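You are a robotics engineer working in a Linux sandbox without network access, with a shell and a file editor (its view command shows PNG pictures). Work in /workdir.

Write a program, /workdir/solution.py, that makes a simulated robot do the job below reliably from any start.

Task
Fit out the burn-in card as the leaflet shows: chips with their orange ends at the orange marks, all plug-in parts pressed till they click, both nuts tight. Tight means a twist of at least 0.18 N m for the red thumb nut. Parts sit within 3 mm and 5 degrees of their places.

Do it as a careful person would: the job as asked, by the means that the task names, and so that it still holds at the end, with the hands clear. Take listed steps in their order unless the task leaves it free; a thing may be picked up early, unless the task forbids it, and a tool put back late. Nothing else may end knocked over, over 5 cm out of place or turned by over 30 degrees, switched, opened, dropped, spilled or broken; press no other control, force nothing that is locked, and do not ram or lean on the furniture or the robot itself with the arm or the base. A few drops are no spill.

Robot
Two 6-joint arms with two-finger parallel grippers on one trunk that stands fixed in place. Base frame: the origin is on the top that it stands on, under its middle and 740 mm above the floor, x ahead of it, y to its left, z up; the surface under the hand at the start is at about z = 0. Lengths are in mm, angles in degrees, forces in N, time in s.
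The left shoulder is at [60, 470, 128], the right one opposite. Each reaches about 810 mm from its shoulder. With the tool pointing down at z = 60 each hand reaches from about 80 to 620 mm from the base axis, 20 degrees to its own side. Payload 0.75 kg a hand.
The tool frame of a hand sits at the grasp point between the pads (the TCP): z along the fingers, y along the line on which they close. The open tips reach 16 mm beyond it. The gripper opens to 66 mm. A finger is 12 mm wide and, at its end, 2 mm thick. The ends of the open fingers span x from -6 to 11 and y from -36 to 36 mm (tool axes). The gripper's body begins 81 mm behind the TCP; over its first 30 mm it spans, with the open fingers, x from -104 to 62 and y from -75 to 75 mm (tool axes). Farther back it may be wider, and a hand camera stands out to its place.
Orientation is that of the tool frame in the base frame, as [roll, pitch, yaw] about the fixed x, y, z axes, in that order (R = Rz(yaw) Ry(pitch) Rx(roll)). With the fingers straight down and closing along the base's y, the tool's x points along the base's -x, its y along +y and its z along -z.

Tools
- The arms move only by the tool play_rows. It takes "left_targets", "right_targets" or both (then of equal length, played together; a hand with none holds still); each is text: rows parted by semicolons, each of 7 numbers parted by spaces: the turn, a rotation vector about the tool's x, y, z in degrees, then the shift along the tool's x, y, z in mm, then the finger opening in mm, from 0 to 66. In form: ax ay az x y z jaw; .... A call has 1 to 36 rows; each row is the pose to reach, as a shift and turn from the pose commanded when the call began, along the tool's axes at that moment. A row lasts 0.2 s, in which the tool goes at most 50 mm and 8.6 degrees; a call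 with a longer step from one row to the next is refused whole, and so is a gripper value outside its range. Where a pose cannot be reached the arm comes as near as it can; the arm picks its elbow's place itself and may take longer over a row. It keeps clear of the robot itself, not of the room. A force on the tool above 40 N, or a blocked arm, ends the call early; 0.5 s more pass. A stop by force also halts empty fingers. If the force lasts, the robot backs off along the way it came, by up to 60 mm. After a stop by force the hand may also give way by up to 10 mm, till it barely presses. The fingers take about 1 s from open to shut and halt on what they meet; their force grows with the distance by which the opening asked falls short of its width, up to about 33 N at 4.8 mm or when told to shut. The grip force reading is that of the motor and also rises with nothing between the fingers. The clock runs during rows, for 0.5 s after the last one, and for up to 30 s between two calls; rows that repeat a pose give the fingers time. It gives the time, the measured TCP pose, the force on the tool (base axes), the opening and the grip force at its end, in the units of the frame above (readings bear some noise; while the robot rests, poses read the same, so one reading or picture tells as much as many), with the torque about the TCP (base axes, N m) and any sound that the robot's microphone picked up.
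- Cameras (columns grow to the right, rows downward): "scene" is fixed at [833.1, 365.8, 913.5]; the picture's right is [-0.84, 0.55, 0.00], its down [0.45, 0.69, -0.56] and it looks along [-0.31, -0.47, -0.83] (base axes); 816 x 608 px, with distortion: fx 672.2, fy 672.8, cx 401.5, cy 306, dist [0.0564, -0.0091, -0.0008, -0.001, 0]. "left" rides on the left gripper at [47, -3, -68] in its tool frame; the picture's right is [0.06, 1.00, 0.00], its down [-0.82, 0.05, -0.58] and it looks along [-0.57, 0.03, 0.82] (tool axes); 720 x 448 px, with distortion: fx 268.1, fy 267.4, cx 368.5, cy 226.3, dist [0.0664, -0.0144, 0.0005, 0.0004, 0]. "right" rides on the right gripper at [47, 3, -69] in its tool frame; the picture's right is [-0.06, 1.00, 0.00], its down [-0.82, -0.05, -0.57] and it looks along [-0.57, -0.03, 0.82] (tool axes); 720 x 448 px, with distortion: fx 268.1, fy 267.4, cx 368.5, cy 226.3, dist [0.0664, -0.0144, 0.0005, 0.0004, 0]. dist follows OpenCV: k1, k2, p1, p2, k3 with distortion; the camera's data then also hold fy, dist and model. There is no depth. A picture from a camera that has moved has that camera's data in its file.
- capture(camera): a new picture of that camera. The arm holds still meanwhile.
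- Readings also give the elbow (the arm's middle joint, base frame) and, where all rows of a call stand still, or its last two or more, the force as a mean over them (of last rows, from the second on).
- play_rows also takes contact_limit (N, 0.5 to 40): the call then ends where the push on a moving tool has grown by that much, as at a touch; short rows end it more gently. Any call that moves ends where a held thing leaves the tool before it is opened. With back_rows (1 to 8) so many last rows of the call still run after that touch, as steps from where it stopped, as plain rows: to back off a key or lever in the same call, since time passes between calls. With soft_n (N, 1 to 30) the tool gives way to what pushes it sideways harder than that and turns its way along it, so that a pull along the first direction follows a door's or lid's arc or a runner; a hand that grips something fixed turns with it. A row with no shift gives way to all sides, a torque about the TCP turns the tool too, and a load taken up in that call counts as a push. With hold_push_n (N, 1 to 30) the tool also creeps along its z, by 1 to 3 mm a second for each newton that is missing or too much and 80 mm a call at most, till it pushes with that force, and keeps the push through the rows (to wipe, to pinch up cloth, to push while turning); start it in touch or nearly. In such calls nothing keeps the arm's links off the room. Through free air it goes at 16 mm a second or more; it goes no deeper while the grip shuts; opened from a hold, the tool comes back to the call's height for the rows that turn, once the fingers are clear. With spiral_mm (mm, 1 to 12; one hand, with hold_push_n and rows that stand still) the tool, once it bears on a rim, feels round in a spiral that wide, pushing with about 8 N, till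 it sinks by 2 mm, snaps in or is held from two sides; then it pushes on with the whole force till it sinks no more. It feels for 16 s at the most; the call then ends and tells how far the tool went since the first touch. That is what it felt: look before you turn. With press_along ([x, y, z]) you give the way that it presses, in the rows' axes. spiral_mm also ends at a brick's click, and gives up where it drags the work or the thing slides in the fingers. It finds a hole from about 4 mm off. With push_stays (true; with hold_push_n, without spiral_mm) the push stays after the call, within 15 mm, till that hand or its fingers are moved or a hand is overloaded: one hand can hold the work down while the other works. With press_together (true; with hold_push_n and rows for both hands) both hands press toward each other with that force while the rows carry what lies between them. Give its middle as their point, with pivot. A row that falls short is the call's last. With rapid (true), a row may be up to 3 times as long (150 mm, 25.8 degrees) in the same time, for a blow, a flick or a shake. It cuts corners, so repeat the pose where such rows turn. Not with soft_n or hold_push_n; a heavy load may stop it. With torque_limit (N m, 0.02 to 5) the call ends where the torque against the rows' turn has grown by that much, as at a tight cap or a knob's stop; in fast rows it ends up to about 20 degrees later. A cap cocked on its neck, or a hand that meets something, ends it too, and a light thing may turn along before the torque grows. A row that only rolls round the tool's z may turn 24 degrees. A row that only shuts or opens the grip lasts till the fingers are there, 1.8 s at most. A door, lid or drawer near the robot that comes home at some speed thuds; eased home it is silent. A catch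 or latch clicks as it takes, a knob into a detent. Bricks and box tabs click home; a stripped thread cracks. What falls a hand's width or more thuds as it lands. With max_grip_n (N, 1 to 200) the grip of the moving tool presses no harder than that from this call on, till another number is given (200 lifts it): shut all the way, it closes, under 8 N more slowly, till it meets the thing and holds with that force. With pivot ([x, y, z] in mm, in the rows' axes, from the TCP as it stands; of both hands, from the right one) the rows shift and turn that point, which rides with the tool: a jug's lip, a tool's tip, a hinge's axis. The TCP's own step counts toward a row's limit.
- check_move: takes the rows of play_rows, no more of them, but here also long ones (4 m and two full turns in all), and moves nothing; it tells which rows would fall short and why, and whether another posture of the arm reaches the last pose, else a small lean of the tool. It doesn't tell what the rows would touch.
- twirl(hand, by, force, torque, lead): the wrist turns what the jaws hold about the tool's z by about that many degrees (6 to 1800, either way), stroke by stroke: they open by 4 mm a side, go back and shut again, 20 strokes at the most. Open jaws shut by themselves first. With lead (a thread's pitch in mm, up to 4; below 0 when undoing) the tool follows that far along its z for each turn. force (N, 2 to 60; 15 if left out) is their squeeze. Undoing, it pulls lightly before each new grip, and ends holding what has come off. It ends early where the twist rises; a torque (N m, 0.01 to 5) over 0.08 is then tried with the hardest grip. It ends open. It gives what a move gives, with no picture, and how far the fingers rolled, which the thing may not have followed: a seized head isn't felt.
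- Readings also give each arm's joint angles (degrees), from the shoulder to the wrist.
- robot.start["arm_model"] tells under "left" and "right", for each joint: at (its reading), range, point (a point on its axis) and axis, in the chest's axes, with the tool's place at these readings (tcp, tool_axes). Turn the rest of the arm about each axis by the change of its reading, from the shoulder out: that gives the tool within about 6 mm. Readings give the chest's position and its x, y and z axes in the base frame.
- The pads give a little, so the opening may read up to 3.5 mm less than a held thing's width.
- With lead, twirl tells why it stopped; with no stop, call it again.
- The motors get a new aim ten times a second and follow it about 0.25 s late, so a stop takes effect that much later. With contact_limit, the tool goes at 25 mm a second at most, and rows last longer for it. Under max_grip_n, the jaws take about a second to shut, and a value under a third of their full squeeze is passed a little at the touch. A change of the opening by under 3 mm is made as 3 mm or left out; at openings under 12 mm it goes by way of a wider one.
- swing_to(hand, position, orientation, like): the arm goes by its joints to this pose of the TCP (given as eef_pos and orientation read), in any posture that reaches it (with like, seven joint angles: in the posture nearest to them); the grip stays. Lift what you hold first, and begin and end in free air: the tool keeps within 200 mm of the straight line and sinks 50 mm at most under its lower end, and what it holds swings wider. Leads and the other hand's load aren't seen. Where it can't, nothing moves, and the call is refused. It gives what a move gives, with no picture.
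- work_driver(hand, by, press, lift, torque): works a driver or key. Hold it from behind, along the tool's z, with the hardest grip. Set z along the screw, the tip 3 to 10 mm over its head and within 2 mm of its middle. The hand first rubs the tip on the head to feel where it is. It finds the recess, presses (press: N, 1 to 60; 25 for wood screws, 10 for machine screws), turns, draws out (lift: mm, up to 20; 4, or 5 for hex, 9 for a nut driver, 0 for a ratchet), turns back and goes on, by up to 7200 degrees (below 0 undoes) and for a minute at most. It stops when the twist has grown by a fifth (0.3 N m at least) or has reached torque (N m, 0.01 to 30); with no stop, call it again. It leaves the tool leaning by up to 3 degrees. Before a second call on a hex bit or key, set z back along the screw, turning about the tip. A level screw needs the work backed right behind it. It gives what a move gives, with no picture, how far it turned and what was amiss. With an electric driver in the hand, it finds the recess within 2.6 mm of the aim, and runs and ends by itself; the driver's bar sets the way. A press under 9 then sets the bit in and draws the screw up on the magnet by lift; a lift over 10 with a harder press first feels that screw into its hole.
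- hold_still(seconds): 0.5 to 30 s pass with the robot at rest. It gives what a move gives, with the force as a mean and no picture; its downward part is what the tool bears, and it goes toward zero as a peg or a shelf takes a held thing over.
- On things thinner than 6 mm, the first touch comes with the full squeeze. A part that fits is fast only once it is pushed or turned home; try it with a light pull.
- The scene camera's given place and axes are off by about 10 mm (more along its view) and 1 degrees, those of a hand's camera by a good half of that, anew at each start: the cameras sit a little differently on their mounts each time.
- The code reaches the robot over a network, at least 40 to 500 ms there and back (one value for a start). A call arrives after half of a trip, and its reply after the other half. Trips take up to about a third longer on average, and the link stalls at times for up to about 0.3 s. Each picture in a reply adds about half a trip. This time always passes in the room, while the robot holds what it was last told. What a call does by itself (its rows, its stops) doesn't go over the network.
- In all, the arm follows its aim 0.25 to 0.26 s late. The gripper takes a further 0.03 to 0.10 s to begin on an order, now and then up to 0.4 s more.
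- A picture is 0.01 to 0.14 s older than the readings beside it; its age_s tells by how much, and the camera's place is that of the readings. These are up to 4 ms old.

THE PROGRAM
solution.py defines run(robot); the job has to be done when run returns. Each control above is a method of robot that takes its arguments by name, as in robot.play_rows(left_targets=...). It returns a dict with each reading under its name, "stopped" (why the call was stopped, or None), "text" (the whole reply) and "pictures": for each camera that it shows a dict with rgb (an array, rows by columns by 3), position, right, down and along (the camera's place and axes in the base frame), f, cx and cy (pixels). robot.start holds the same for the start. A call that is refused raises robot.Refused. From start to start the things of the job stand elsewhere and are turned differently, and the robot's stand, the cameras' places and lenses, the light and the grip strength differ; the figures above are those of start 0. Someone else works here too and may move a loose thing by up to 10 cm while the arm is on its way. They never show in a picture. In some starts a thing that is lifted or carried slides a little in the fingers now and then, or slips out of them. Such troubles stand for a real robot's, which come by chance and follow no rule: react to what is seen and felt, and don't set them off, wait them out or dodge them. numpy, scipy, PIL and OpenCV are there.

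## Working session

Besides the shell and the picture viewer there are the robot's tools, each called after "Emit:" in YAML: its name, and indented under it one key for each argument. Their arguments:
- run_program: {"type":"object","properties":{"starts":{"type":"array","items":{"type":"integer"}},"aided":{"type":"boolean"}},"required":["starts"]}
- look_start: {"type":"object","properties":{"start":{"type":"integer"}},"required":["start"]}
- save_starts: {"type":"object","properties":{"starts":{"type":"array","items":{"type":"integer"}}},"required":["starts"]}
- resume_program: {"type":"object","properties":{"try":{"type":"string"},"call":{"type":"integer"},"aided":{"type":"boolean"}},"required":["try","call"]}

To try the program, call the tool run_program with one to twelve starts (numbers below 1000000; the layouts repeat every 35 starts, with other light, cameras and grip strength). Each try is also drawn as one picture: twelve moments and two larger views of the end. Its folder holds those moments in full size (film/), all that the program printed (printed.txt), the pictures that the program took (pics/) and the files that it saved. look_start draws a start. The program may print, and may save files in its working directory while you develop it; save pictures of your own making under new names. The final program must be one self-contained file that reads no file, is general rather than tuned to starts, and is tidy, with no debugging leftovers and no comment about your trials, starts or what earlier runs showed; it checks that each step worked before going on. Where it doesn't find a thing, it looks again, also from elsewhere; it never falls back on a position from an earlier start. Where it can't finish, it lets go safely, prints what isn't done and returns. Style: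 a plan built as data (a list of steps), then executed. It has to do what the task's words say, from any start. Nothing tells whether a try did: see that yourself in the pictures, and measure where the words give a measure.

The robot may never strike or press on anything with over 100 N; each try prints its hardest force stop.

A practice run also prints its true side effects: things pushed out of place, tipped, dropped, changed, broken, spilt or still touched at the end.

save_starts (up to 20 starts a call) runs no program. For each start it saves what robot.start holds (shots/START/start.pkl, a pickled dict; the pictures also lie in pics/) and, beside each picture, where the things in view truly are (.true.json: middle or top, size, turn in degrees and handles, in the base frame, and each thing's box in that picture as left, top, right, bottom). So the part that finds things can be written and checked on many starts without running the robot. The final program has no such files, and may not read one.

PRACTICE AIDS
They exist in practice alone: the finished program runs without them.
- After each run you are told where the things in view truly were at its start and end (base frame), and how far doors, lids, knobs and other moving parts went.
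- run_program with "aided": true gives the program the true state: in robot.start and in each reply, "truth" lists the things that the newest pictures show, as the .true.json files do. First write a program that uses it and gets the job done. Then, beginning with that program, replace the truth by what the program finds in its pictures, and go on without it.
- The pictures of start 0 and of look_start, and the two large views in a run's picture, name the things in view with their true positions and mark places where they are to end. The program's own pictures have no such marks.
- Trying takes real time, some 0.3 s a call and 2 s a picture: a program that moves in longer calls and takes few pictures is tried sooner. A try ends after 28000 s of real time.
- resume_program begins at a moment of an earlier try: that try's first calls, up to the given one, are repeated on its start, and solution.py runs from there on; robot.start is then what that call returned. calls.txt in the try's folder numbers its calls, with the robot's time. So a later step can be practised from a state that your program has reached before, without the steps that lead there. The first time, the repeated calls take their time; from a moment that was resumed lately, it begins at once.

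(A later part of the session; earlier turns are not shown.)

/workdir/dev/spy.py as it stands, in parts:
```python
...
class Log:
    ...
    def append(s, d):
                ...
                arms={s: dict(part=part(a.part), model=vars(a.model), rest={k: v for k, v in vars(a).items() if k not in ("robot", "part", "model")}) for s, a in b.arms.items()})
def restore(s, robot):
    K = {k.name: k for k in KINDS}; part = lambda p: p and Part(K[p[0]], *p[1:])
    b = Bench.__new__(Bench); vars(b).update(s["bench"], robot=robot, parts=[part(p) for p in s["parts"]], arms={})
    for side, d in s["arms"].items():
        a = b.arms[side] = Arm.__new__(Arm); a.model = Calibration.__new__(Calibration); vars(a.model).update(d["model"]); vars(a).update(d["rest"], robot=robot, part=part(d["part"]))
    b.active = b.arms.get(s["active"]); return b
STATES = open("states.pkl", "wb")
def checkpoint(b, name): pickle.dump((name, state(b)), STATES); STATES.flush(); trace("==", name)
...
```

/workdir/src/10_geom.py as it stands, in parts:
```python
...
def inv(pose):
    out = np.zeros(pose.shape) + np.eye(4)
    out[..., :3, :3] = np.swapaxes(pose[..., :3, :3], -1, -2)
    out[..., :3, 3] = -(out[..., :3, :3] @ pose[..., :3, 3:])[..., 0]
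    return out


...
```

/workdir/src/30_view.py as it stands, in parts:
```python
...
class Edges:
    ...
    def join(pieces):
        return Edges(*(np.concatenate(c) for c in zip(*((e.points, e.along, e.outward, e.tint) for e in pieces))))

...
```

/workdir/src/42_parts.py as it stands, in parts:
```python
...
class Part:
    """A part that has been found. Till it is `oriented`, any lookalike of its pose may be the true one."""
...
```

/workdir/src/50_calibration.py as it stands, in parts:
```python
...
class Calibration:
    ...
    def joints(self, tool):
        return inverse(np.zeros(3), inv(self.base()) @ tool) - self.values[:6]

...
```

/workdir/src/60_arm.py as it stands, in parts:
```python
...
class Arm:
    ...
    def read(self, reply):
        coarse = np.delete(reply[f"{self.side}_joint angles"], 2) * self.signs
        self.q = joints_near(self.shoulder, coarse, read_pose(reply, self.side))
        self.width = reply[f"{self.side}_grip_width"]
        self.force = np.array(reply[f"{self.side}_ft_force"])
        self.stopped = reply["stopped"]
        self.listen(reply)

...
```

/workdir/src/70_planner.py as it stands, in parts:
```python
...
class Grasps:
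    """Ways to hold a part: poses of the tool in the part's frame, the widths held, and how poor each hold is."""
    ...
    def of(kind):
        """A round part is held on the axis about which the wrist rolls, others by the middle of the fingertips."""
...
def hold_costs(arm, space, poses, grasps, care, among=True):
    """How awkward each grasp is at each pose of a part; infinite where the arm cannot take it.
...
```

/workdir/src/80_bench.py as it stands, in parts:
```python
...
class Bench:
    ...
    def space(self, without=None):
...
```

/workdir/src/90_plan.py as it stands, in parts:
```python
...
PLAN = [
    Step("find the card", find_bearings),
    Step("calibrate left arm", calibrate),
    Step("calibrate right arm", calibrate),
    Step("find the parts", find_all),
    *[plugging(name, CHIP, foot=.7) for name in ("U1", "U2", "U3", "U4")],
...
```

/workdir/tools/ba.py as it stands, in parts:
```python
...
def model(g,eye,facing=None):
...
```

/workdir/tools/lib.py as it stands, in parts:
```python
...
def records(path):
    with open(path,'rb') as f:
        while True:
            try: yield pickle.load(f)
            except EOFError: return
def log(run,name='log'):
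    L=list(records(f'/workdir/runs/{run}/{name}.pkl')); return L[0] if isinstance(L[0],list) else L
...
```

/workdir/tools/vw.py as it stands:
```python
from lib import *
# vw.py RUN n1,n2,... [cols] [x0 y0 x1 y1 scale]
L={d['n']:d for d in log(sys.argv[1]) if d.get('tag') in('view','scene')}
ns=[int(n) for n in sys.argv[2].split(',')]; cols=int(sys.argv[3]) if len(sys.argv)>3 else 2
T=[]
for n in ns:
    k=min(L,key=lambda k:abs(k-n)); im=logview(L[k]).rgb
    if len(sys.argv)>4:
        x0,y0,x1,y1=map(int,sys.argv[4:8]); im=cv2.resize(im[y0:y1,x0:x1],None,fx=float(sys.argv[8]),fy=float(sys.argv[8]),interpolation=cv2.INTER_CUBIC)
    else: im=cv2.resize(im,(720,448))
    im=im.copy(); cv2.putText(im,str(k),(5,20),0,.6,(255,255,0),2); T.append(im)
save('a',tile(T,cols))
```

```bash
cd /workdir/tools; cat > plan2.py <<'E'
from lib import *
# final-grasp choices for every seat at each card position, with the calibration of a logged run
src=open('/workdir/dev/spy.py').read(); exec(src[src.index('def restore'):src.index('STATES =')])
seen=set()
for run in sys.argv[1:]:
    s=[s for n,s in records(f'/workdir/runs/{run}/states.pkl') if n=='chip at U1'][0]; b=restore(s,None); b.parts=[]
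    key=tuple((b.card[:2,3]/25).round())
    if key in seen: continue
    seen.add(key); out=[]
    for st in PLAN:
        if st.kind is None: continue
        G=Grasps.of(st.kind); goals=b.card@st.seat@st.kind.equals; best=None
        for a in b.arms.values():
            C=hold_costs(a,b.space(),goals,G,1.); i,j=np.unravel_index(C.argmin(),C.shape); T=goals[i]@G.poses[j]
            if best is None or C[i,j]<best[0]: best=(C[i,j],a.side[0],np.degrees(np.arccos(np.clip(-T[2,2],-1,1))),a.model.joints(T)[2])
        out.append('%s:%s%d/%d/%.1f'%(st.name[-2:],best[1],round(best[2]),best[3],best[0])); b.parts.append(Part(st.kind,goals[0],True,st.name))
    print(run,b.card[:2,3].round(),' '.join(out))
E
python plan2.py 022_start0 022_start2 022_start4 022_start6 022_start8 022_start9 022_start10 022_start11
```

```text
022_start0 [ 469. -164.] U1:r0/96/0.3 U2:r0/89/0.3 U3:r0/79/0.4 U4:r0/66/0.4 U1:r0/95/0.1 U2:r0/87/0.1 U3:r0/77/0.1 U4:r0/65/0.2 ds:r0/81/0.3 S1:r5/93/0.3 S2:r10/64/0.5 R1:r0/80/0.1 R2:r0/72/0.1 R3:r0/60/0.2 R4:r15/64/0.3 F1:r0/67/0.1 F2:r0/59/0.2 K1:r30/58/0.9 J1:r15/67/0.3 J2:r15/58/0.4
022_start2 [451.  -8.] U1:r0/79/0.3 U2:r0/65/0.4 U3:l15/67/0.6 U4:l0/65/0.4 U1:r0/78/0.1 U2:r0/63/0.2 U3:l15/65/0.3 U4:l0/64/0.2 ds:r15/71/0.5 S1:r5/84/0.3 S2:l5/71/0.3 R1:r0/64/0.2 R2:r15/65/0.3 R3:r15/50/0.7 R4:l15/63/0.4 F1:r0/53/0.3 F2:r15/57/0.5 K1:l15/52/0.5 J1:r30/59/0.9 J2:l30/53/1.0
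022_start4 [460. -91.] U1:r0/78/0.4 U2:r0/65/0.4 U3:r15/67/0.6 U4:l15/56/0.7 U1:r0/76/0.1 U2:r0/64/0.2 U3:r15/65/0.3 U4:l15/54/0.5 ds:r0/53/0.5 S1:r5/81/0.3 S2:l10/62/0.5 R1:r0/59/0.2 R2:r15/62/0.4 R3:r15/47/0.8 R4:r30/49/1.2 F1:r15/64/0.4 F2:r15/54/0.5 K1:l45/54/1.7 J1:r30/57/0.9 J2:r30/44/1.4
022_start6 [ 474. -113.] U1:r0/89/0.3 U2:r0/79/0.4 U3:r0/66/0.4 U4:r15/69/0.6 U1:r0/88/0.1 U2:r0/78/0.1 U3:r0/65/0.2 U4:r15/67/0.3 ds:r0/70/0.3 S1:r5/92/0.3 S2:r20/64/0.7 R1:r0/72/0.1 R2:r0/61/0.2 R3:r15/64/0.4 R4:r15/49/0.7 F1:r0/59/0.2 F2:r15/61/0.4 K1:r45/52/1.9 J1:r15/56/0.5 J2:r30/62/0.9
022_start8 [434. -24.] U1:r0/80/0.3 U2:r0/66/0.4 U3:l15/69/0.6 U4:l0/67/0.4 U1:r0/78/0.1 U2:r0/64/0.2 U3:l15/67/0.3 U4:l0/66/0.1 ds:r0/53/0.5 S1:r5/84/0.3 S2:l5/73/0.3 R1:r0/64/0.2 R2:r15/64/0.3 R3:l15/53/0.6 R4:l15/65/0.3 F1:r0/54/0.3 F2:r15/60/0.4 K1:l15/55/0.5 J1:r30/59/0.9 J2:l30/55/1.0
022_start9 [ 474. -105.] U1:r0/88/0.3 U2:r0/78/0.4 U3:r15/79/0.5 U4:l15/38/1.8 U1:r0/86/0.1 U2:r0/76/0.1 U3:r15/78/0.3 U4:r30/81/0.8 ds:r15/82/0.5 S1:r5/91/0.3 S2:l20/63/0.7 R1:r0/71/0.1 R2:r15/72/0.3 R3:r30/74/0.8 R4:r45/75/1.7 F1:r0/57/0.3 F2:r15/59/0.4 K1:r45/50/1.9 J1:r15/49/0.7 J2:r30/54/1.0
022_start10 [390. -20.] U1:r0/79/0.3 U2:r0/65/0.4 U3:l15/68/0.6 U4:l0/66/0.4 U1:r0/78/0.1 U2:r0/63/0.2 U3:l15/66/0.3 U4:l0/65/0.2 ds:r15/71/0.5 S1:r5/83/0.3 S2:l5/72/0.3 R1:r0/64/0.2 R2:r15/65/0.3 R3:l15/52/0.6 R4:l15/64/0.4 F1:r0/54/0.3 F2:r15/58/0.5 K1:l15/54/0.5 J1:r30/59/0.9 J2:l30/54/1.0
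```

Emit:
run_program:
  starts: [2,6,8,13,14,15,16,18,20,21,22]
  aided: true

```text
start 2: the program ran to its end; ended at 3078 s after 1670 calls; force stops 0; side effects: none; picture: runs/024_start2/film.png
truly, at the start (base frame, mm): burn-in card middle [425.0, -20.0, 46.0], turned 90.0 degrees; heat sink middle [417.0, -408.0, 22.0], turned 138.0 degrees; heat sink middle [459.0, -307.0, 22.0], turned -130.0 degrees; heat sink middle [609.0, -253.0, 21.0], turned -85.0 degrees; heat sink middle [445.0, -226.0, 22.0], turned 90.0 degrees; clamp bar middle [334.0, 317.0, 21.0], turned 87.0 degrees; chip carrier middle [530.0, -421.0, 16.0], turned 90.0 degrees; chip carrier middle [530.0, -357.0, 16.0], turned 90.0 degrees; chip carrier middle [530.0, -293.0, 16.0], turned 90.0 degrees; chip carrier middle [372.0, -235.0, 16.0], turned -53.0 degrees; yellow load module middle [257.0, -407.0, 9.0], turned -129.0 degrees; red load module middle [227.0, -242.0, 9.0], turned -4.0 degrees; white load module middle [199.0, -317.0, 9.0], turned -69.0 degrees; blue load module middle [340.0, -388.0, 17.0], turned -69.0 degrees; orange fuse holder middle [546.0, 189.0, 15.0], turned 41.0 degrees; orange fuse holder middle [572.0, 273.0, 15.0], turned 5.0 degrees
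truly, at the end (base frame, mm): burn-in card middle [425.0, -20.0, 46.0], turned 90.0 degrees; heat sink middle [370.0, 55.0, 48.0], turned 90.0 degrees; heat sink middle [370.0, -45.0, 48.0], turned -90.0 degrees; heat sink middle [369.0, 5.0, 48.0], turned 90.0 degrees; heat sink middle [370.0, -95.0, 48.0], turned 90.0 degrees; clamp bar middle [369.0, -19.0, 67.0], turned 90.0 degrees; chip carrier middle [370.0, 5.0, 32.0], turned 90.0 degrees; chip carrier middle [370.0, -45.0, 32.0], turned 90.0 degrees; yellow load module middle [433.0, -95.0, 39.0], turned 91.0 degrees; red load module middle [433.0, -45.0, 39.0], turned -91.0 degrees; white load module middle [432.0, 5.0, 40.0], turned -90.0 degrees; blue load module middle [433.0, 56.0, 39.0], turned -90.0 degrees; orange fuse holder middle [489.0, -120.0, 38.0], turned -90.0 degrees; orange fuse holder middle [489.0, -78.0, 38.0], turned -90.0 degrees; black shorting plug middle [489.0, -28.0, 38.0], turned 90.0 degrees; black shorting plug middle [489.0, 14.0, 38.0], turned 90.0 degrees
797 R1 there is no clear way for the right arm
957 R3 there is no clear way for the right arm
1035 R3 the white load module meets something over its place
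1612 J2 the card is not where it was
ok [] calls 1670 sim 3077 real 4270 cpu 202

start 6: the program ran to its end; ended at 3612 s after 1947 calls; force stops 0; side effects: none; picture: runs/024_start6/film.png
truly, at the start (base frame, mm): burn-in card middle [475.0, -120.0, 46.0], turned 90.0 degrees; heat sink middle [522.0, -551.0, 25.0], turned 21.0 degrees; heat sink middle [504.0, -390.0, 22.0], turned 52.0 degrees; heat sink middle [657.0, -370.0, 21.0], turned 91.0 degrees; heat sink middle [495.0, -326.0, 22.0], turned 90.0 degrees; clamp bar middle [392.0, 212.0, 21.0], turned 89.0 degrees; chip carrier middle [594.0, -464.0, 16.0], turned -37.0 degrees; chip carrier middle [498.0, -453.0, 16.0], turned 46.0 degrees; chip carrier middle [628.0, -529.0, 17.0], turned 19.0 degrees; chip carrier middle [576.0, -356.0, 16.0], turned 26.0 degrees; yellow load module middle [379.0, -402.0, 17.0], turned 61.0 degrees; red load module middle [405.0, -482.0, 17.0], turned 118.0 degrees; white load module middle [396.0, -354.0, 17.0], turned 43.0 degrees; blue load module middle [247.0, -392.0, 9.0], turned -7.0 degrees; orange fuse holder middle [552.0, 308.0, 15.0], turned 154.0 degrees; orange fuse holder middle [574.0, 126.0, 15.0], turned -111.0 degrees
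truly, at the end (base frame, mm): burn-in card middle [474.0, -120.0, 46.0], turned 90.0 degrees; heat sink middle [419.0, -45.0, 48.0], turned 90.0 degrees; heat sink middle [419.0, -146.0, 48.0], turned 90.0 degrees; heat sink middle [419.0, -95.0, 48.0], turned -90.0 degrees; heat sink middle [419.0, -196.0, 48.0], turned 90.0 degrees; clamp bar middle [419.0, -121.0, 67.0], turned -90.0 degrees; chip carrier middle [419.0, -46.0, 32.0], turned 90.0 degrees; yellow load module middle [483.0, -195.0, 39.0], turned 90.0 degrees; red load module middle [483.0, -145.0, 39.0], turned -90.0 degrees; white load module middle [482.0, -95.0, 39.0], turned -91.0 degrees; blue load module middle [482.0, -45.0, 39.0], turned -91.0 degrees; orange fuse holder middle [539.0, -178.0, 38.0], turned -91.0 degrees; orange fuse holder middle [539.0, -220.0, 38.0], turned -90.0 degrees; black shorting plug middle [538.0, -128.0, 38.0], turned -90.0 degrees; black shorting plug middle [538.0, -86.0, 38.0], turned -90.0 degrees; grey relay middle [538.0, -26.0, 42.0], turned 90.0 degrees
445  of U4 the right arm was  6 (right hand): the held thing left the tool;
840 2 down the fingers met something beside the nut
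1204 R1 the yellow load module does not click into R1
1900 J2 the fingers met something beside the shorting plug
ok [] calls 1947 sim 3612 real 4729 cpu 242

start 8: the program ran to its end; ended at 2991 s after 1938 calls; force stops 0; side effects: none; picture: runs/024_start8/film.png
truly, at the start (base frame, mm): burn-in card middle [425.0, -20.0, 46.0], turned 90.0 degrees; heat sink middle [515.0, -320.0, 22.0], turned -71.0 degrees; heat sink middle [593.0, -329.0, 25.0], turned 107.0 degrees; heat sink middle [347.0, -437.0, 22.0], turned 20.0 degrees; heat sink middle [599.0, -440.0, 25.0], turned -52.0 degrees; clamp bar middle [330.0, 290.0, 21.0], turned 90.0 degrees; chip carrier middle [536.0, -383.0, 16.0], turned 29.0 degrees; chip carrier middle [458.0, -385.0, 16.0], turned -69.0 degrees; chip carrier middle [378.0, -269.0, 16.0], turned -105.0 degrees; chip carrier middle [482.0, -263.0, 16.0], turned -62.0 degrees; yellow load module middle [210.0, -253.0, 9.0], turned 31.0 degrees; red load module middle [348.0, -341.0, 17.0], turned -47.0 degrees; white load module middle [324.0, -287.0, 17.0], turned -154.0 degrees; blue load module middle [262.0, -274.0, 9.0], turned -5.0 degrees; orange fuse holder middle [573.0, 290.0, 15.0], turned 74.0 degrees; orange fuse holder middle [568.0, 169.0, 15.0], turned 173.0 degrees
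truly, at the end (base frame, mm): burn-in card middle [425.0, -20.0, 46.0], turned 90.0 degrees; heat sink middle [369.0, -95.0, 48.0], turned 90.0 degrees; heat sink middle [370.0, -45.0, 48.0], turned 90.0 degrees; heat sink middle [370.0, 5.0, 48.0], turned 90.0 degrees; heat sink middle [369.0, 55.0, 48.0], turned 90.0 degrees; clamp bar middle [370.0, -21.0, 67.0], turned 90.0 degrees; chip carrier middle [370.0, 5.0, 32.0], turned 90.0 degrees; yellow load module middle [433.0, -95.0, 39.0], turned 90.0 degrees; red load module middle [433.0, -45.0, 39.0], turned 90.0 degrees; white load module middle [433.0, 5.0, 39.0], turned -91.0 degrees; blue load module middle [433.0, 55.0, 39.0], turned -91.0 degrees; orange fuse holder middle [489.0, -78.0, 38.0], turned -90.0 degrees; orange fuse holder middle [489.0, -120.0, 38.0], turned -90.0 degrees; black shorting plug middle [489.0, -28.0, 38.0], turned 90.0 degrees; black shorting plug middle [489.0, 14.0, 38.0], turned 90.0 degrees; grey relay middle [489.0, 74.0, 42.0], turned -90.0 degrees
591  studs the clamp bar does not line up with its place
603  studs something lies where the clamp bar was to be set down
617  studs something lies where the clamp bar was to be set down
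1855 J2 the card is not where it was
ok [] calls 1938 sim 2990 real 4113 cpu 202

start 13: the program ran to its end; ended at 4197 s after 2295 calls; force stops 0; side effects: none; picture: runs/024_start13/film.png
truly, at the start (base frame, mm): burn-in card middle [475.0, -70.0, 46.0], turned 90.0 degrees; heat sink middle [483.0, -483.0, 22.0], turned 91.0 degrees; heat sink middle [470.0, -414.0, 22.0], turned 146.0 degrees; heat sink middle [552.0, -345.0, 22.0], turned 107.0 degrees; heat sink middle [644.0, -353.0, 25.0], turned 67.0 degrees; clamp bar middle [380.0, 240.0, 21.0], turned 90.0 degrees; chip carrier middle [596.0, -466.0, 16.0], turned -72.0 degrees; chip carrier middle [539.0, -417.0, 16.0], turned 27.0 degrees; chip carrier middle [499.0, -279.0, 16.0], turned 97.0 degrees; chip carrier middle [570.0, -269.0, 16.0], turned 45.0 degrees; yellow load module middle [272.0, -360.0, 9.0], turned -128.0 degrees; red load module middle [384.0, -391.0, 17.0], turned 164.0 degrees; white load module middle [412.0, -331.0, 17.0], turned -3.0 degrees; blue load module middle [369.0, -437.0, 17.0], turned -1.0 degrees; orange fuse holder middle [533.0, 161.0, 15.0], turned 86.0 degrees; orange fuse holder middle [541.0, 333.0, 15.0], turned 33.0 degrees
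truly, at the end (base frame, mm): burn-in card middle [473.0, -70.0, 46.0], turned 90.0 degrees; heat sink middle [417.0, 5.0, 48.0], turned 90.0 degrees; heat sink middle [418.0, -95.0, 48.0], turned -90.0 degrees; heat sink middle [419.0, -145.0, 48.0], turned -90.0 degrees; heat sink middle [418.0, -45.0, 48.0], turned 90.0 degrees; clamp bar middle [418.0, -69.0, 67.0], turned 90.0 degrees; chip carrier middle [418.0, -45.0, 32.0], turned 90.0 degrees; chip carrier middle [418.0, -145.0, 32.0], turned 90.0 degrees; chip carrier middle [418.0, -95.0, 32.0], turned 90.0 degrees; yellow load module middle [481.0, -145.0, 39.0], turned 90.0 degrees; red load module middle [481.0, -95.0, 39.0], turned -90.0 degrees; white load module middle [481.0, -45.0, 39.0], turned -90.0 degrees; blue load module middle [481.0, 5.0, 39.0], turned -89.0 degrees; orange fuse holder middle [537.0, -169.0, 38.0], turned -90.0 degrees; orange fuse holder middle [537.0, -127.0, 38.0], turned -90.0 degrees; black shorting plug middle [537.0, -73.0, 37.0], turned -90.0 degrees
147 U2 the fingers met something beside the chip
268 U4 the chip is not where it was
273 U4 the chip is not where it was
790  studs the clamp bar does not line up with its place
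1969 J1 the shorting plug does not line up with its place
2101 J1 the shorting plug does not click into J1
2108 J1 the shorting plug is not where it was
CRASH
2143 J1 'NoneType' object is not subscriptable
2175 J2 the card is not where it was
FAILED ['J1'] calls 2295 sim 4196 real 5578 cpu 256

start 14: the program ran to its end; ended at 2143 s after 1278 calls; force stops 4, the hardest at 45 N; side effects: none; picture: runs/024_start14/film.png
truly, at the start (base frame, mm): burn-in card middle [475.0, -70.0, 46.0], turned 90.0 degrees; heat sink middle [512.0, -514.0, 25.0], turned -158.0 degrees; heat sink middle [534.0, -440.0, 22.0], turned -118.0 degrees; heat sink middle [491.0, -348.0, 22.0], turned 91.0 degrees; heat sink middle [490.0, -282.0, 22.0], turned 91.0 degrees; clamp bar middle [392.0, 250.0, 21.0], turned 90.0 degrees; chip carrier middle [613.0, -473.0, 16.0], turned -52.0 degrees; chip carrier middle [557.0, -340.0, 16.0], turned 125.0 degrees; chip carrier middle [615.0, -343.0, 16.0], turned -136.0 degrees; chip carrier middle [438.0, -438.0, 16.0], turned -105.0 degrees; yellow load module middle [382.0, -425.0, 17.0], turned -76.0 degrees; red load module middle [409.0, -385.0, 17.0], turned 124.0 degrees; white load module middle [400.0, -308.0, 17.0], turned 15.0 degrees; blue load module middle [248.0, -380.0, 9.0], turned 81.0 degrees; orange fuse holder middle [617.0, 213.0, 15.0], turned -85.0 degrees; orange fuse holder middle [457.0, 179.0, 15.0], turned -58.0 degrees
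truly, at the end (base frame, mm): burn-in card middle [449.0, -75.0, 46.0], turned 83.0 degrees; heat sink middle [403.0, 6.0, 48.0], turned 83.0 degrees; heat sink middle [398.0, -43.0, 48.0], turned -97.0 degrees; heat sink middle [391.0, -94.0, 48.0], turned 83.0 degrees; heat sink middle [384.0, -143.0, 44.0], turned 83.0 degrees; clamp bar middle [325.0, 109.0, 5.0], turned 90.0 degrees; chip carrier middle [350.0, -547.0, 8.0], turned 171.0 degrees; chip carrier middle [391.0, -93.0, 32.0], turned 83.0 degrees; yellow load module middle [382.0, -425.0, 17.0], turned -86.0 degrees; red load module middle [409.0, -385.0, 17.0], turned 133.0 degrees; white load module middle [400.0, -308.0, 17.0], turned 19.0 degrees; blue load module middle [248.0, -380.0, 9.0], turned 81.0 degrees; orange fuse holder middle [617.0, 213.0, 15.0], turned -85.0 degrees; orange fuse holder middle [457.0, 179.0, 15.0], turned -58.0 degrees; black shorting plug middle [629.0, 280.0, 15.0], turned 34.0 degrees; black shorting plug middle [558.0, 347.0, 15.0], turned -3.0 degrees
165 U1 the chip does not click into U1
218 U1 the right arm did not get where it was sent
221 U1 the right arm was  7 (right hand): the force on the tool passed 
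228 U1 the right arm was  5 (right hand): the held thing left the tool;
259 U2 the card is not where it was
266 U2 the right arm was  7 (right hand): the held thing left the tool;
390 U4 the fingers met something beside the chip
406 U4 the fingers met something beside the chip
650  sinks a heat sink has shifted
698  of U1 the heat sink does not go down at the top of U1
762  sinks a heat sink has shifted
826  sinks a heat sink has shifted
1055  studs the card is not where it was
1068  studs something lies where the clamp bar was to be set down
1164  studs the clamp bar does not line up with its place
1257  studs the clamp bar does not line up with its place
FAILED ['U1', 'the studs'] calls 1278 sim 2142 real 2589 cpu 183

start 15: the program ran to its end; ended at 3061 s after 1747 calls; force stops 1, the hardest at 41 N; side effects: none; picture: runs/024_start15/film.png
truly, at the start (base frame, mm): burn-in card middle [475.0, -170.0, 46.0], turned 90.0 degrees; heat sink middle [513.0, -569.0, 22.0], turned 90.0 degrees; heat sink middle [639.0, -388.0, 22.0], turned -5.0 degrees; heat sink middle [495.0, -437.0, 22.0], turned 156.0 degrees; heat sink middle [513.0, -371.0, 22.0], turned 90.0 degrees; clamp bar middle [404.0, 152.0, 21.0], turned 95.0 degrees; chip carrier middle [598.0, -566.0, 16.0], turned 90.0 degrees; chip carrier middle [598.0, -502.0, 16.0], turned 90.0 degrees; chip carrier middle [589.0, -446.0, 16.0], turned 142.0 degrees; chip carrier middle [584.0, -392.0, 16.0], turned 64.0 degrees; yellow load module middle [399.0, -396.0, 17.0], turned -38.0 degrees; red load module middle [387.0, -480.0, 17.0], turned -32.0 degrees; white load module middle [385.0, -555.0, 17.0], turned -78.0 degrees; blue load module middle [329.0, -388.0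, 9.0], turned 102.0 degrees; orange fuse holder middle [649.0, 65.0, 15.0], turned 29.0 degrees; orange fuse holder middle [522.0, 46.0, 15.0], turned 166.0 degrees
truly, at the end (base frame, mm): burn-in card middle [475.0, -170.0, 46.0], turned 90.0 degrees; heat sink middle [419.0, -95.0, 48.0], turned -91.0 degrees; heat sink middle [420.0, -145.0, 48.0], turned 90.0 degrees; heat sink middle [419.0, -195.0, 48.0], turned -90.0 degrees; heat sink middle [420.0, -245.0, 48.0], turned 90.0 degrees; clamp bar middle [420.0, -171.0, 67.0], turned 90.0 degrees; chip carrier middle [420.0, -95.0, 32.0], turned 90.0 degrees; yellow load module middle [483.0, -245.0, 39.0], turned 90.0 degrees; red load module middle [483.0, -195.0, 39.0], turned 91.0 degrees; white load module middle [483.0, -145.0, 39.0], turned -90.0 degrees; blue load module middle [483.0, -95.0, 39.0], turned -89.0 degrees; orange fuse holder middle [539.0, -228.0, 38.0], turned -90.0 degrees; orange fuse holder middle [539.0, -270.0, 38.0], turned 90.0 degrees; black shorting plug middle [539.0, -178.0, 38.0], turned 90.0 degrees; black shorting plug middle [538.0, -137.0, 39.0], turned -90.0 degrees; grey relay middle [539.0, -76.0, 42.0], turned -90.0 degrees
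717 2 down the fingers met something beside the nut
1383 F2 the fingers met something beside the fuse holder
1556 J1 the shorting plug is not where it was
ok [] calls 1747 sim 3061 real 4091 cpu 250

start 16: the program ran to its end; ended at 3319 s after 2181 calls; force stops 0; side effects: none; picture: runs/024_start16/film.png
truly, at the start (base frame, mm): burn-in card middle [475.0, -70.0, 46.0], turned 90.0 degrees; heat sink middle [435.0, -365.0, 22.0], turned -89.0 degrees; heat sink middle [501.0, -431.0, 22.0], turned 90.0 degrees; heat sink middle [562.0, -351.0, 22.0], turned -37.0 degrees; heat sink middle [615.0, -272.0, 25.0], turned -4.0 degrees; clamp bar middle [383.0, 264.0, 21.0], turned 87.0 degrees; chip carrier middle [586.0, -495.0, 16.0], turned 90.0 degrees; chip carrier middle [586.0, -431.0, 16.0], turned 90.0 degrees; chip carrier middle [514.0, -507.0, 16.0], turned -44.0 degrees; chip carrier middle [465.0, -481.0, 16.0], turned -171.0 degrees; yellow load module middle [264.0, -333.0, 9.0], turned -93.0 degrees; red load module middle [402.0, -312.0, 17.0], turned 17.0 degrees; white load module middle [291.0, -404.0, 9.0], turned -64.0 degrees; blue load module middle [372.0, -455.0, 17.0], turned 1.0 degrees; orange fuse holder middle [629.0, 302.0, 15.0], turned -132.0 degrees; orange fuse holder middle [609.0, 210.0, 15.0], turned 52.0 degrees
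truly, at the end (base frame, mm): burn-in card middle [475.0, -70.0, 46.0], turned 90.0 degrees; heat sink middle [420.0, -144.0, 48.0], turned -90.0 degrees; heat sink middle [420.0, 6.0, 48.0], turned 90.0 degrees; heat sink middle [420.0, -45.0, 48.0], turned 91.0 degrees; heat sink middle [421.0, -95.0, 48.0], turned 90.0 degrees; clamp bar middle [315.0, 145.0, 5.0], turned 93.0 degrees; chip carrier middle [420.0, 5.0, 32.0], turned 90.0 degrees; chip carrier middle [420.0, -145.0, 32.0], turned 90.0 degrees; chip carrier middle [420.0, -45.0, 32.0], turned 90.0 degrees; chip carrier middle [420.0, -95.0, 32.0], turned 90.0 degrees; yellow load module middle [483.0, -145.0, 39.0], turned 90.0 degrees; red load module middle [483.0, -95.0, 40.0], turned -90.0 degrees; white load module middle [483.0, -45.0, 39.0], turned -90.0 degrees; blue load module middle [483.0, 5.0, 39.0], turned -90.0 degrees; orange fuse holder middle [539.0, -128.0, 38.0], turned -90.0 degrees; orange fuse holder middle [539.0, -170.0, 38.0], turned -90.0 degrees
643  studs the clamp bar does not line up with its place
662  studs something lies where the clamp bar was to be set down
683  studs the clamp bar is not where it was
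908  studs the clamp bar does not line up with its place
2042 J2 the shorting plug meets something over its place
2118 J2 the shorting plug meets something over its place
FAILED ['the studs'] calls 2181 sim 3319 real 4386 cpu 232

start 18: the program ran to its end; ended at 3123 s after 1887 calls; force stops 0; side effects: none; picture: runs/024_start18/film.png
truly, at the start (base frame, mm): burn-in card middle [475.0, -70.0, 46.0], turned 90.0 degrees; heat sink middle [486.0, -482.0, 22.0], turned -46.0 degrees; heat sink middle [510.0, -411.0, 22.0], turned 93.0 degrees; heat sink middle [442.0, -401.0, 22.0], turned -148.0 degrees; heat sink middle [571.0, -522.0, 22.0], turned 168.0 degrees; clamp bar middle [372.0, 250.0, 21.0], turned 91.0 degrees; chip carrier middle [457.0, -333.0, 16.0], turned 75.0 degrees; chip carrier middle [587.0, -324.0, 16.0], turned -26.0 degrees; chip carrier middle [637.0, -333.0, 16.0], turned -5.0 degrees; chip carrier middle [592.0, -259.0, 16.0], turned -85.0 degrees; yellow load module middle [388.0, -408.0, 17.0], turned -33.0 degrees; red load module middle [316.0, -372.0, 9.0], turned -114.0 degrees; white load module middle [380.0, -317.0, 17.0], turned -65.0 degrees; blue load module middle [210.0, -318.0, 9.0], turned 92.0 degrees; orange fuse holder middle [594.0, 335.0, 15.0], turned 29.0 degrees; orange fuse holder middle [598.0, 373.0, 15.0], turned -172.0 degrees
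truly, at the end (base frame, mm): burn-in card middle [474.0, -70.0, 46.0], turned 90.0 degrees; heat sink middle [419.0, -45.0, 48.0], turned 90.0 degrees; heat sink middle [419.0, -95.0, 48.0], turned 90.0 degrees; heat sink middle [420.0, -145.0, 48.0], turned -90.0 degrees; heat sink middle [419.0, 5.0, 48.0], turned -90.0 degrees; clamp bar middle [341.0, -60.0, 5.0], turned 91.0 degrees; yellow load module middle [482.0, -145.0, 39.0], turned 90.0 degrees; red load module middle [482.0, -95.0, 39.0], turned -89.0 degrees; white load module middle [482.0, -45.0, 39.0], turned -90.0 degrees; blue load module middle [482.0, 5.0, 39.0], turned -90.0 degrees; orange fuse holder middle [594.0, 334.0, 15.0], turned 29.0 degrees; orange fuse holder middle [294.0, 255.0, 7.0], turned -179.0 degrees; black shorting plug middle [601.0, 265.0, 15.0], turned 165.0 degrees; black shorting plug middle [546.0, 342.0, 15.0], turned -55.0 degrees; grey relay middle [590.0, 214.0, 19.0], turned 10.0 degrees; red thumb nut middle [419.0, -188.0, 80.0], turned 13.0 degrees
346 U2 the chip does not click into U2
889  studs the card is not where it was
912  studs the clamp bar is not where it was
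1096  studs the clamp bar does not line up with its place
1149  studs the clamp bar does not line up with its place
1374 2 down the fingers met something beside the nut
1862 F1 no hand can get at the fuse holder
1869 F1 no hand can get at the fuse holder
1876 F1 no hand can get at the fuse holder
1885 F1 no hand can get at the fuse holder
FAILED ['the studs', 'F1'] calls 1887 sim 3123 real 3923 cpu 248

start 20: the program ran to its end; ended at 2738 s after 1644 calls; force stops 0; side effects: none; picture: runs/024_start20/film.png
truly, at the start (base frame, mm): burn-in card middle [475.0, -170.0, 46.0], turned 90.0 degrees; heat sink middle [421.0, -577.0, 22.0], turned -88.0 degrees; heat sink middle [478.0, -444.0, 22.0], turned 28.0 degrees; heat sink middle [643.0, -450.0, 25.0], turned -120.0 degrees; heat sink middle [495.0, -376.0, 22.0], turned 90.0 degrees; clamp bar middle [376.0, 196.0, 21.0], turned 85.0 degrees; chip carrier middle [518.0, -554.0, 16.0], turned -81.0 degrees; chip carrier middle [551.0, -502.0, 16.0], turned -19.0 degrees; chip carrier middle [618.0, -518.0, 16.0], turned 149.0 degrees; chip carrier middle [614.0, -364.0, 16.0], turned 171.0 degrees; yellow load module middle [209.0, -401.0, 9.0], turned 71.0 degrees; red load module middle [373.0, -540.0, 17.0], turned 178.0 degrees; white load module middle [282.0, -519.0, 9.0], turned -24.0 degrees; blue load module middle [271.0, -467.0, 9.0], turned -90.0 degrees; orange fuse holder middle [435.0, 265.0, 15.0], turned -46.0 degrees; orange fuse holder middle [522.0, 98.0, 15.0], turned -64.0 degrees
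truly, at the end (base frame, mm): burn-in card middle [475.0, -170.0, 46.0], turned 90.0 degrees; heat sink middle [419.0, -95.0, 48.0], turned 90.0 degrees; heat sink middle [420.0, -196.0, 48.0], turned 90.0 degrees; heat sink middle [420.0, -145.0, 48.0], turned -90.0 degrees; heat sink middle [420.0, -245.0, 48.0], turned 90.0 degrees; clamp bar middle [420.0, -170.0, 67.0], turned -90.0 degrees; chip carrier middle [420.0, -95.0, 32.0], turned 90.0 degrees; yellow load module middle [483.0, -245.0, 39.0], turned 90.0 degrees; red load module middle [483.0, -195.0, 39.0], turned 89.0 degrees; white load module middle [483.0, -145.0, 39.0], turned -91.0 degrees; blue load module middle [483.0, -95.0, 39.0], turned -89.0 degrees; orange fuse holder middle [539.0, -228.0, 38.0], turned -90.0 degrees; orange fuse holder middle [539.0, -270.0, 38.0], turned -91.0 degrees; black shorting plug middle [539.0, -178.0, 38.0], turned -90.0 degrees; black shorting plug middle [539.0, -136.0, 38.0], turned -90.0 degrees; grey relay middle [539.0, -76.0, 42.0], turned -90.0 degrees
ok [] calls 1644 sim 2738 real 3789 cpu 195

start 21: the program ran to its end; ended at 3014 s after 1688 calls; force stops 0; side effects: none; picture: runs/024_start21/film.png
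truly, at the start (base frame, mm): burn-in card middle [475.0, -120.0, 46.0], turned 90.0 degrees; heat sink middle [499.0, -543.0, 22.0], turned 89.0 degrees; heat sink middle [500.0, -477.0, 22.0], turned 89.0 degrees; heat sink middle [647.0, -468.0, 25.0], turned 117.0 degrees; heat sink middle [487.0, -380.0, 22.0], turned -12.0 degrees; clamp bar middle [383.0, 201.0, 21.0], turned 91.0 degrees; chip carrier middle [617.0, -540.0, 16.0], turned -77.0 degrees; chip carrier middle [559.0, -467.0, 16.0], turned -137.0 degrees; chip carrier middle [621.0, -404.0, 16.0], turned 138.0 degrees; chip carrier middle [562.0, -401.0, 16.0], turned -27.0 degrees; yellow load module middle [305.0, -414.0, 9.0], turned -156.0 degrees; red load module middle [416.0, -466.0, 17.0], turned -68.0 degrees; white load module middle [390.0, -357.0, 17.0], turned -27.0 degrees; blue load module middle [378.0, -440.0, 17.0], turned 73.0 degrees; orange fuse holder middle [448.0, 215.0, 15.0], turned -18.0 degrees; orange fuse holder middle [424.0, 318.0, 15.0], turned 159.0 degrees
truly, at the end (base frame, mm): burn-in card middle [475.0, -120.0, 46.0], turned 90.0 degrees; heat sink middle [419.0, -45.0, 48.0], turned -90.0 degrees; heat sink middle [419.0, -146.0, 48.0], turned -90.0 degrees; heat sink middle [419.0, -96.0, 48.0], turned -90.0 degrees; heat sink middle [419.0, -195.0, 48.0], turned 90.0 degrees; clamp bar middle [419.0, -120.0, 67.0], turned -90.0 degrees; yellow load module middle [483.0, -195.0, 39.0], turned 90.0 degrees; red load module middle [483.0, -145.0, 39.0], turned 90.0 degrees; white load module middle [483.0, -95.0, 39.0], turned -90.0 degrees; blue load module middle [482.0, -45.0, 40.0], turned -90.0 degrees; orange fuse holder middle [539.0, -220.0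, 38.0], turned -90.0 degrees; orange fuse holder middle [539.0, -178.0, 38.0], turned -90.0 degrees; black shorting plug middle [539.0, -128.0, 38.0], turned -90.0 degrees; black shorting plug middle [539.0, -86.0, 38.0], turned -90.0 degrees; grey relay middle [539.0, -26.0, 42.0], turned -90.0 degrees; red thumb nut middle [420.0, -238.0, 80.0], turned -78.0 degrees
70 U1 the chip is not where it was
730 2 down the fingers met something beside the nut
ok [] calls 1688 sim 3013 real 4160 cpu 242

start 22: the program ran to its end; ended at 3699 s after 2103 calls; force stops 0; side effects: none; picture: runs/024_start22/film.png
truly, at the start (base frame, mm): burn-in card middle [425.0, -70.0, 46.0], turned 90.0 degrees; heat sink middle [426.0, -507.0, 25.0], turned -170.0 degrees; heat sink middle [586.0, -276.0, 25.0], turned -102.0 degrees; heat sink middle [431.0, -309.0, 22.0], turned -38.0 degrees; heat sink middle [445.0, -414.0, 22.0], turned -55.0 degrees; clamp bar middle [330.0, 240.0, 21.0], turned 90.0 degrees; chip carrier middle [554.0, -483.0, 16.0], turned 46.0 degrees; chip carrier middle [503.0, -264.0, 16.0], turned -65.0 degrees; chip carrier middle [518.0, -327.0, 16.0], turned 159.0 degrees; chip carrier middle [366.0, -475.0, 16.0], turned 160.0 degrees; yellow load module middle [347.0, -387.0, 17.0], turned 29.0 degrees; red load module middle [235.0, -443.0, 9.0], turned 140.0 degrees; white load module middle [226.0, -367.0, 9.0], turned -141.0 degrees; blue load module middle [317.0, -344.0, 17.0], turned -102.0 degrees; orange fuse holder middle [510.0, 128.0, 15.0], turned 29.0 degrees; orange fuse holder middle [463.0, 156.0, 15.0], turned 39.0 degrees
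truly, at the end (base frame, mm): burn-in card middle [425.0, -70.0, 46.0], turned 90.0 degrees; heat sink middle [370.0, 5.0, 48.0], turned -90.0 degrees; heat sink middle [370.0, -95.0, 48.0], turned -90.0 degrees; heat sink middle [369.0, -145.0, 48.0], turned 89.0 degrees; heat sink middle [370.0, -45.0, 48.0], turned 90.0 degrees; clamp bar middle [252.0, 263.0, 5.0], turned 90.0 degrees; chip carrier middle [370.0, -95.0, 32.0], turned 90.0 degrees; chip carrier middle [370.0, -45.0, 32.0], turned 90.0 degrees; yellow load module middle [433.0, -145.0, 39.0], turned 90.0 degrees; red load module middle [433.0, -95.0, 39.0], turned 89.0 degrees; white load module middle [433.0, -45.0, 39.0], turned -90.0 degrees; blue load module middle [433.0, 5.0, 39.0], turned -90.0 degrees; orange fuse holder middle [489.0, -170.0, 38.0], turned -91.0 degrees; orange fuse holder middle [489.0, -128.0, 38.0], turned -90.0 degrees; black shorting plug middle [489.0, -78.0, 38.0], turned 90.0 degrees; black shorting plug middle [489.0, -36.0, 38.0], turned -90.0 degrees
321  of U3 the right arm was  6 (right hand): the held thing left the tool;
518  studs the clamp bar does not line up with its place
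792  studs the clamp bar does not line up with its place
853  studs the clamp bar does not line up with its place
981  studs the clamp bar does not line up with its place
FAILED ['the studs'] calls 2103 sim 3698 real 4605 cpu 243
```

```bash
sort -k2 -n /tmp/mem.txt | tail -1; sort -k4 -n /tmp/mem.txt | tail -1; cd /workdir/runs; awk '$1>=440 && $1<=560' 024_start22/trace.txt | grep -v "TEXT" | cut -c1-150 | head -40; for s in 2 6 8 13 14 15 16 18 20 21 22; do echo $s $(grep "move clamp" 024_start$s/trace.txt | sed 's/.*\] \(left\|right\) w20/\1/' | cut -c1-45 | tr '\n' '|' | cut -c1-200); done
```

```text
23:23 2683 1301 1.18
22:27 2583 1401 22.22
442 813s   hold [ 0.4  0.   0.2 -0.1  0.4  0. ] [-2.1  0.   1.6 -0.1  0.8 -0.1] [(24, 30), (26, 31)]
442 813s   card [-0.5 -0.1  0.  -0.2  0.2 -0.1] 133 137
447 819s   hold [ 0.2  0.1  0.3 -0.1  0.4 -0. ] [-7.6 -0.1  4.   0.2 -1.   0.1] [(26, 31), (26, 31)]
447 819s   card [-0.3 -0.5  0.1 -0.1  0.3  0.1] 134 147
451 824s   hold [ 0.2  0.   0.4  0.1 -0.1  0.2] [-7.1  0.   5.3  0.1  0.4  0.2] [(25, 31), (27, 31)]
451 824s   card [-0.6 -0.3  0.2 -0.1  0.2  0.1] 137 148
463 844s   line hop=(0, 0) error=[ 0.1 -0.2  1.7  0.2 -0.3  0.2]
469 855s   touch below=9.6 error=[ 0.3 -0.4 -9.6  0.9 -0.  -0. ]
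470 855s   hold [ 0.1 -0.1  0.5  0.1  0.3  0. ] [-0.  -0.1  0.7  0.   0.3  0. ] [(19, 29), (20, 29)]
470 855s   touch below=9.6 corner=4.7 error=[ 0.3 -0.4 -9.6  0.9 -0.  -0. ] clicked=False
475 862s   hold [ 0.4 -0.2  0.5  0.1  0.7  0.1] [ 0.5 -0.2  0.7  0.1  0.8  0.1] [(20, 25), (20, 25)]
475 862s   card [-0.6 -0.4  0.3 -0.1  0.2  0.1] 137 148
481 870s   hold [ 1.3  0.1  0.5 -0.   0.8 -0.1] [ 1.6  0.1  0.2 -0.   0.8 -0. ] [(24, 26), (24, 27)]
481 870s   card [-0.4 -0.3  0.1 -0.2  0.2  0.1] 148 156
484 874s   hold [ 1.2  0.1  0.6 -0.   0.8 -0.1] [ 8.4  0.1 -5.3 -0.   0.4 -0. ] [(23, 26), (26, 26)]
484 874s   card [-0.5 -0.3 -0.2 -0.1  0.2  0.1] 147 154
491 886s   line hop=(0, 0) error=[-0.3 -0.3  0.5  0.1 -0.2 -0.3]
495 893s   touch below=8.6 error=[ 0.2 -0.7 -8.6  0.6  0.3 -0. ]
496 893s   hold [-0.2 -0.3 -0.2 -0.   0.5 -0.1] [-0.4 -0.3 -0.2 -0.1  0.6 -0.1] [(13, 24), (13, 24)]
496 893s   touch below=8.6 corner=1.6 error=[ 0.2 -0.7 -8.6  0.6  0.3 -0. ] clicked=False
500 898s   hold [ 0.9 -0.1  0.8  0.   1.2 -0.1] [ 0.8 -0.   0.9 -0.   1.3 -0.1] [(15, 27), (15, 27)]
500 898s   card [-0.4 -0.1  0.3 -0.1  0.2  0. ] 139 153
506 907s   hold [ 0.2 -0.4 -0.1 -0.1  0.9  0. ] [ 9.8  0.5 -5.2 -0.   3.1 -0.1] [(12, 22), (14, 19)]
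506 907s   card [ 0.2 -0.8 -0.7 -0.2 -0.  -0.1] 140 147
512 915s   hold [-0.3 -0.2 -0.1  0.1 -0.2  0. ] [ 6.4  0.6 -1.7 -0.2  1.9 -0.3] [(16, 22), (19, 21)]
512 915s   card [-0.4  0.2  0.1 -0.1  0.1  0. ] 143 158
516 920s   hold [ 0.2 -0.   0.2  0.   0.2  0. ] [ 0.2 -0.   0.3 -0.   0.2 -0. ] [(17, 24), (18, 24)]
516 920s   card [ 0.3 -0.9 -0.8 -0.2  0.  -0. ] 133 138
518 924s MISHAP the clamp bar does not line up with its place
518 924s == recover
522 928s   hold [ 0.3  0.4  0.7 -0.1  0.5 -0.2] [10.   0.3 -5.7 -0.1  1.5 -0.1] [(16, 21), (18, 20)]
524 936s   hold [ 0.6  0.3  0.7 -0.1  0.7 -0.1] [10.1  0.4 -5.9 -0.2  1.4 -0.1] [(16, 21), (19, 20)]
532 950s   down error=[-0.7  0.  -0.3  0.9 -0.1 -0.2] left=0.4
535 955s == clamp bar at the studs
539 962s   refit clamp  n2 m1.08 tilt0 [239.3 281.4   1.5] moved 35
543 967s   refit clamp  n2 m1.10 tilt1 [239.1 281.8   0.8] moved 1
543 967s move clamp bar [239.1 281.8   5.9] z [0. 0. 1.] left w20 [ 0. -0.  0.] 30>30 c1.8 final
554 986s   note what=pick error=[ 0.4 -0.3  0.2 -0.1 -0.3  0. ] depth=8.2
558 996s   hold [ 0.2 -0.  -0.1  0.1 -0.  -0. ] [ 5.7  0.  -3.7  0.  -0.4 -0. ] [(31, 33), (33, 33)]
558 996s   card [-0.5 -0.   0.2 -0.1  0.2 -0. ] 128 134
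2 left [0. 0. 0.] 15>15 c1.1 final|
6 left [ 0. -0. -2.] 45>45 c2.8 final|
8 left [ 0. -0. -2.] 15>15 c1.0 final|right [ 0. 0. -3.] 2>0 c0.7 final|
13 left [ 0. -0. 0.] 30>30 c2.1 final|right [-15. 0. 0.] 15>15 c1.5 final|
14 left [ 0. -0. 0.] 30>30 c2.0 final|left [ 0. -0. 0.] 28>30 c2.0 final|left [ 0. -0. 0.] 30>30 c2.0 final|
15 left [ 0. 0. -3.] 0>0 c2.4 [321. -15. 5.]|right [0. 0. 0.] 15>15 c0.9 final|
16 left [ 0. -0. 0.] 30>30 c2.1 final|left [ 0. -0. 2.] 29>30 c2.3 final|
18 left [ 0. -0. 0.] 30>30 c2.2 final|left [ 0. -0. 2.] 29>30 c2.3 final|left [ 0. -0. 0.] 31>30 c2.1 final|
20 left [ 0. -0. 0.] 16>15 c2.9 [ 355. -100. |right [ 0. 0. -3.] 2>0 c0.5 final|
21 left [0. 0. 2.] 45>45 c3.1 final|
22 left [ 0. -0. 0.] 30>30 c1.8 final|left [ 0. -0. 0.] 30>30 c1.8 final|left [0. 0. 0.] 30>30 c1.8 final|left [0. 0. 0.] 30>30 c1.8 final|
```

```bash
cd /workdir/tools; cat > bart.py <<'E'
from lib import *
# believed vs true bar pose (card frame) while it is lined up
for run in sys.argv[1:]:
    A=log(run); room=[d for d in A if d.get('tag')=='room'][0]; V={d['n']:d for d in A if d.get('tag')=='view'}; card=room['card']; out=[]
    T={d['n']:d for d in A if d.get('tag')=='touch' and 'corner' in d}
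    for d in A:
        if d.get('tag')=='cardfit': card=d['pose']
        if d.get('tag')=='hold' and d['kind']=='clamp bar' and d['n'] in T:
            tr=V[d['n']]['truth']; b=[t for t in tr if t['name']=='clamp bar']; c=[t for t in tr if 'card' in t['name']]
            if not b or not c: continue
            P=inv(card)@d['tool']@d['hold']; ax=P[:3,0]*np.sign(P[1,0]); e=np.subtract(b[0]['centre'],c[0]['centre'])
            out.append('%d %s bel[%.1f %.1f %.0f y%.1f t%.1f] true[%d %d %d] below %.1f corner %.1f'%(d['n'],V[d['n']]['side'][0],P[0,3]+55,P[1,3],P[2,3],np.degrees(np.arctan2(-ax[0],ax[1])),np.degrees(np.arcsin(ax[2])),e[0]+55,e[1],b[0]['centre'][2],T[d['n']]['below'],T[d['n']]['corner']))
    print(run,*out[:7],sep='\n  ')
print(b)
E
python bart.py 024_start22 024_start16 024_start18 024_start2 024_start6 024_start21 024_start20; python vw.py 024_start22 447,470,496,512 2 | head
```

```text
024_start22
  470 l bel[0.5 -9.0 87 y0.2 t2.1] true[0 17 89] below 9.6 corner 4.7
  496 l bel[-0.7 -9.5 90 y-0.4 t2.3] true[0 30 90] below 8.6 corner 1.6
  576 l bel[2.1 -6.5 95 y0.4 t0.7] true[2 7 97] below 1.5 corner -0.1
  597 l bel[0.8 0.1 96 y0.4 t0.5] true[1 14 97] below 1.0 corner -0.3
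  614 l bel[1.3 -10.4 98 y0.3 t-1.2] true[1 13 97] below 1.3 corner -0.4
  630 l bel[-0.1 -4.9 95 y0.3 t0.9] true[0 14 97] below 1.4 corner -0.2
  654 l bel[1.6 -7.2 95 y0.1 t0.5] true[1 7 97] below 1.6 corner 0.4
024_start16
  463 l bel[0.6 -4.3 96 y0.2 t0.6] true[1 6 97] below 0.4 corner -1.1
  484 l bel[1.1 -1.1 96 y0.4 t0.7] true[2 9 97] below 0.6 corner -1.0
  512 l bel[3.2 -5.4 98 y0.5 t-1.8] true[3 11 97] below 0.6 corner -4.9
  533 l bel[-0.5 1.1 97 y0.1 t0.2] true[0 7 97] below 0.5 corner 0.1
  549 l bel[1.9 -1.8 97 y-0.1 t0.3] true[2 4 97] below 0.4 corner -0.4
  565 l bel[-0.4 -0.7 98 y-0.4 t-1.9] true[0 6 97] below 0.4 corner -5.0
  597 l bel[2.6 -3.1 98 y0.2 t-0.9] true[3 11 97] below 0.4 corner -2.9
024_start18
  731 l bel[0.8 -5.1 96 y0.4 t0.8] true[1 5 97] below 0.8 corner -0.7
  756 l bel[0.2 7.2 96 y-0.2 t0.7] true[0 18 97] below 1.5 corner -0.4
  770 l bel[-0.7 -0.7 95 y-0.2 t0.8] true[-1 14 97] below 1.4 corner -0.1
  790 l bel[-0.2 -6.3 89 y-0.2 t2.6] true[0 23 90] below 7.6 corner 1.8
  809 l bel[1.5 2.4 91 y0.8 t1.1] true[1 20 90] below 7.4 corner 3.8
  826 l bel[0.6 -6.7 89 y1.0 t2.4] true[0 19 88] below 9.3 corner 2.6
  858 l bel[1.8 -0.7 94 y-0.1 t-0.9] true[1 44 91] below 3.4 corner -2.6
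024_start2
  495 l bel[-0.5 -1.6 87 y0.0 t0.6] true[0 1 87] below 10.6 corner 8.8
024_start6
  583 l bel[-0.9 -0.3 86 y0.0 t1.5] true[-1 1 86] below 11.2 corner 7.6
024_start21
  484 l bel[-0.8 -0.3 87 y-0.0 t1.6] true[-1 1 86] below 11.4 corner 6.5
024_start20
  486 r bel[-0.8 -0.3 87 y0.0 t-0.0] true[-1 -1 87] below 10.2 corner 9.7
[{'name': 'clamp bar', 'centre': [419.0, -171.0, 87.0], 'size': [262.0, 20.0, 10.0], 'yaw': -90.0, 'tilt': 1, 'foot_top_z': [82.0, 93.0]}]
```

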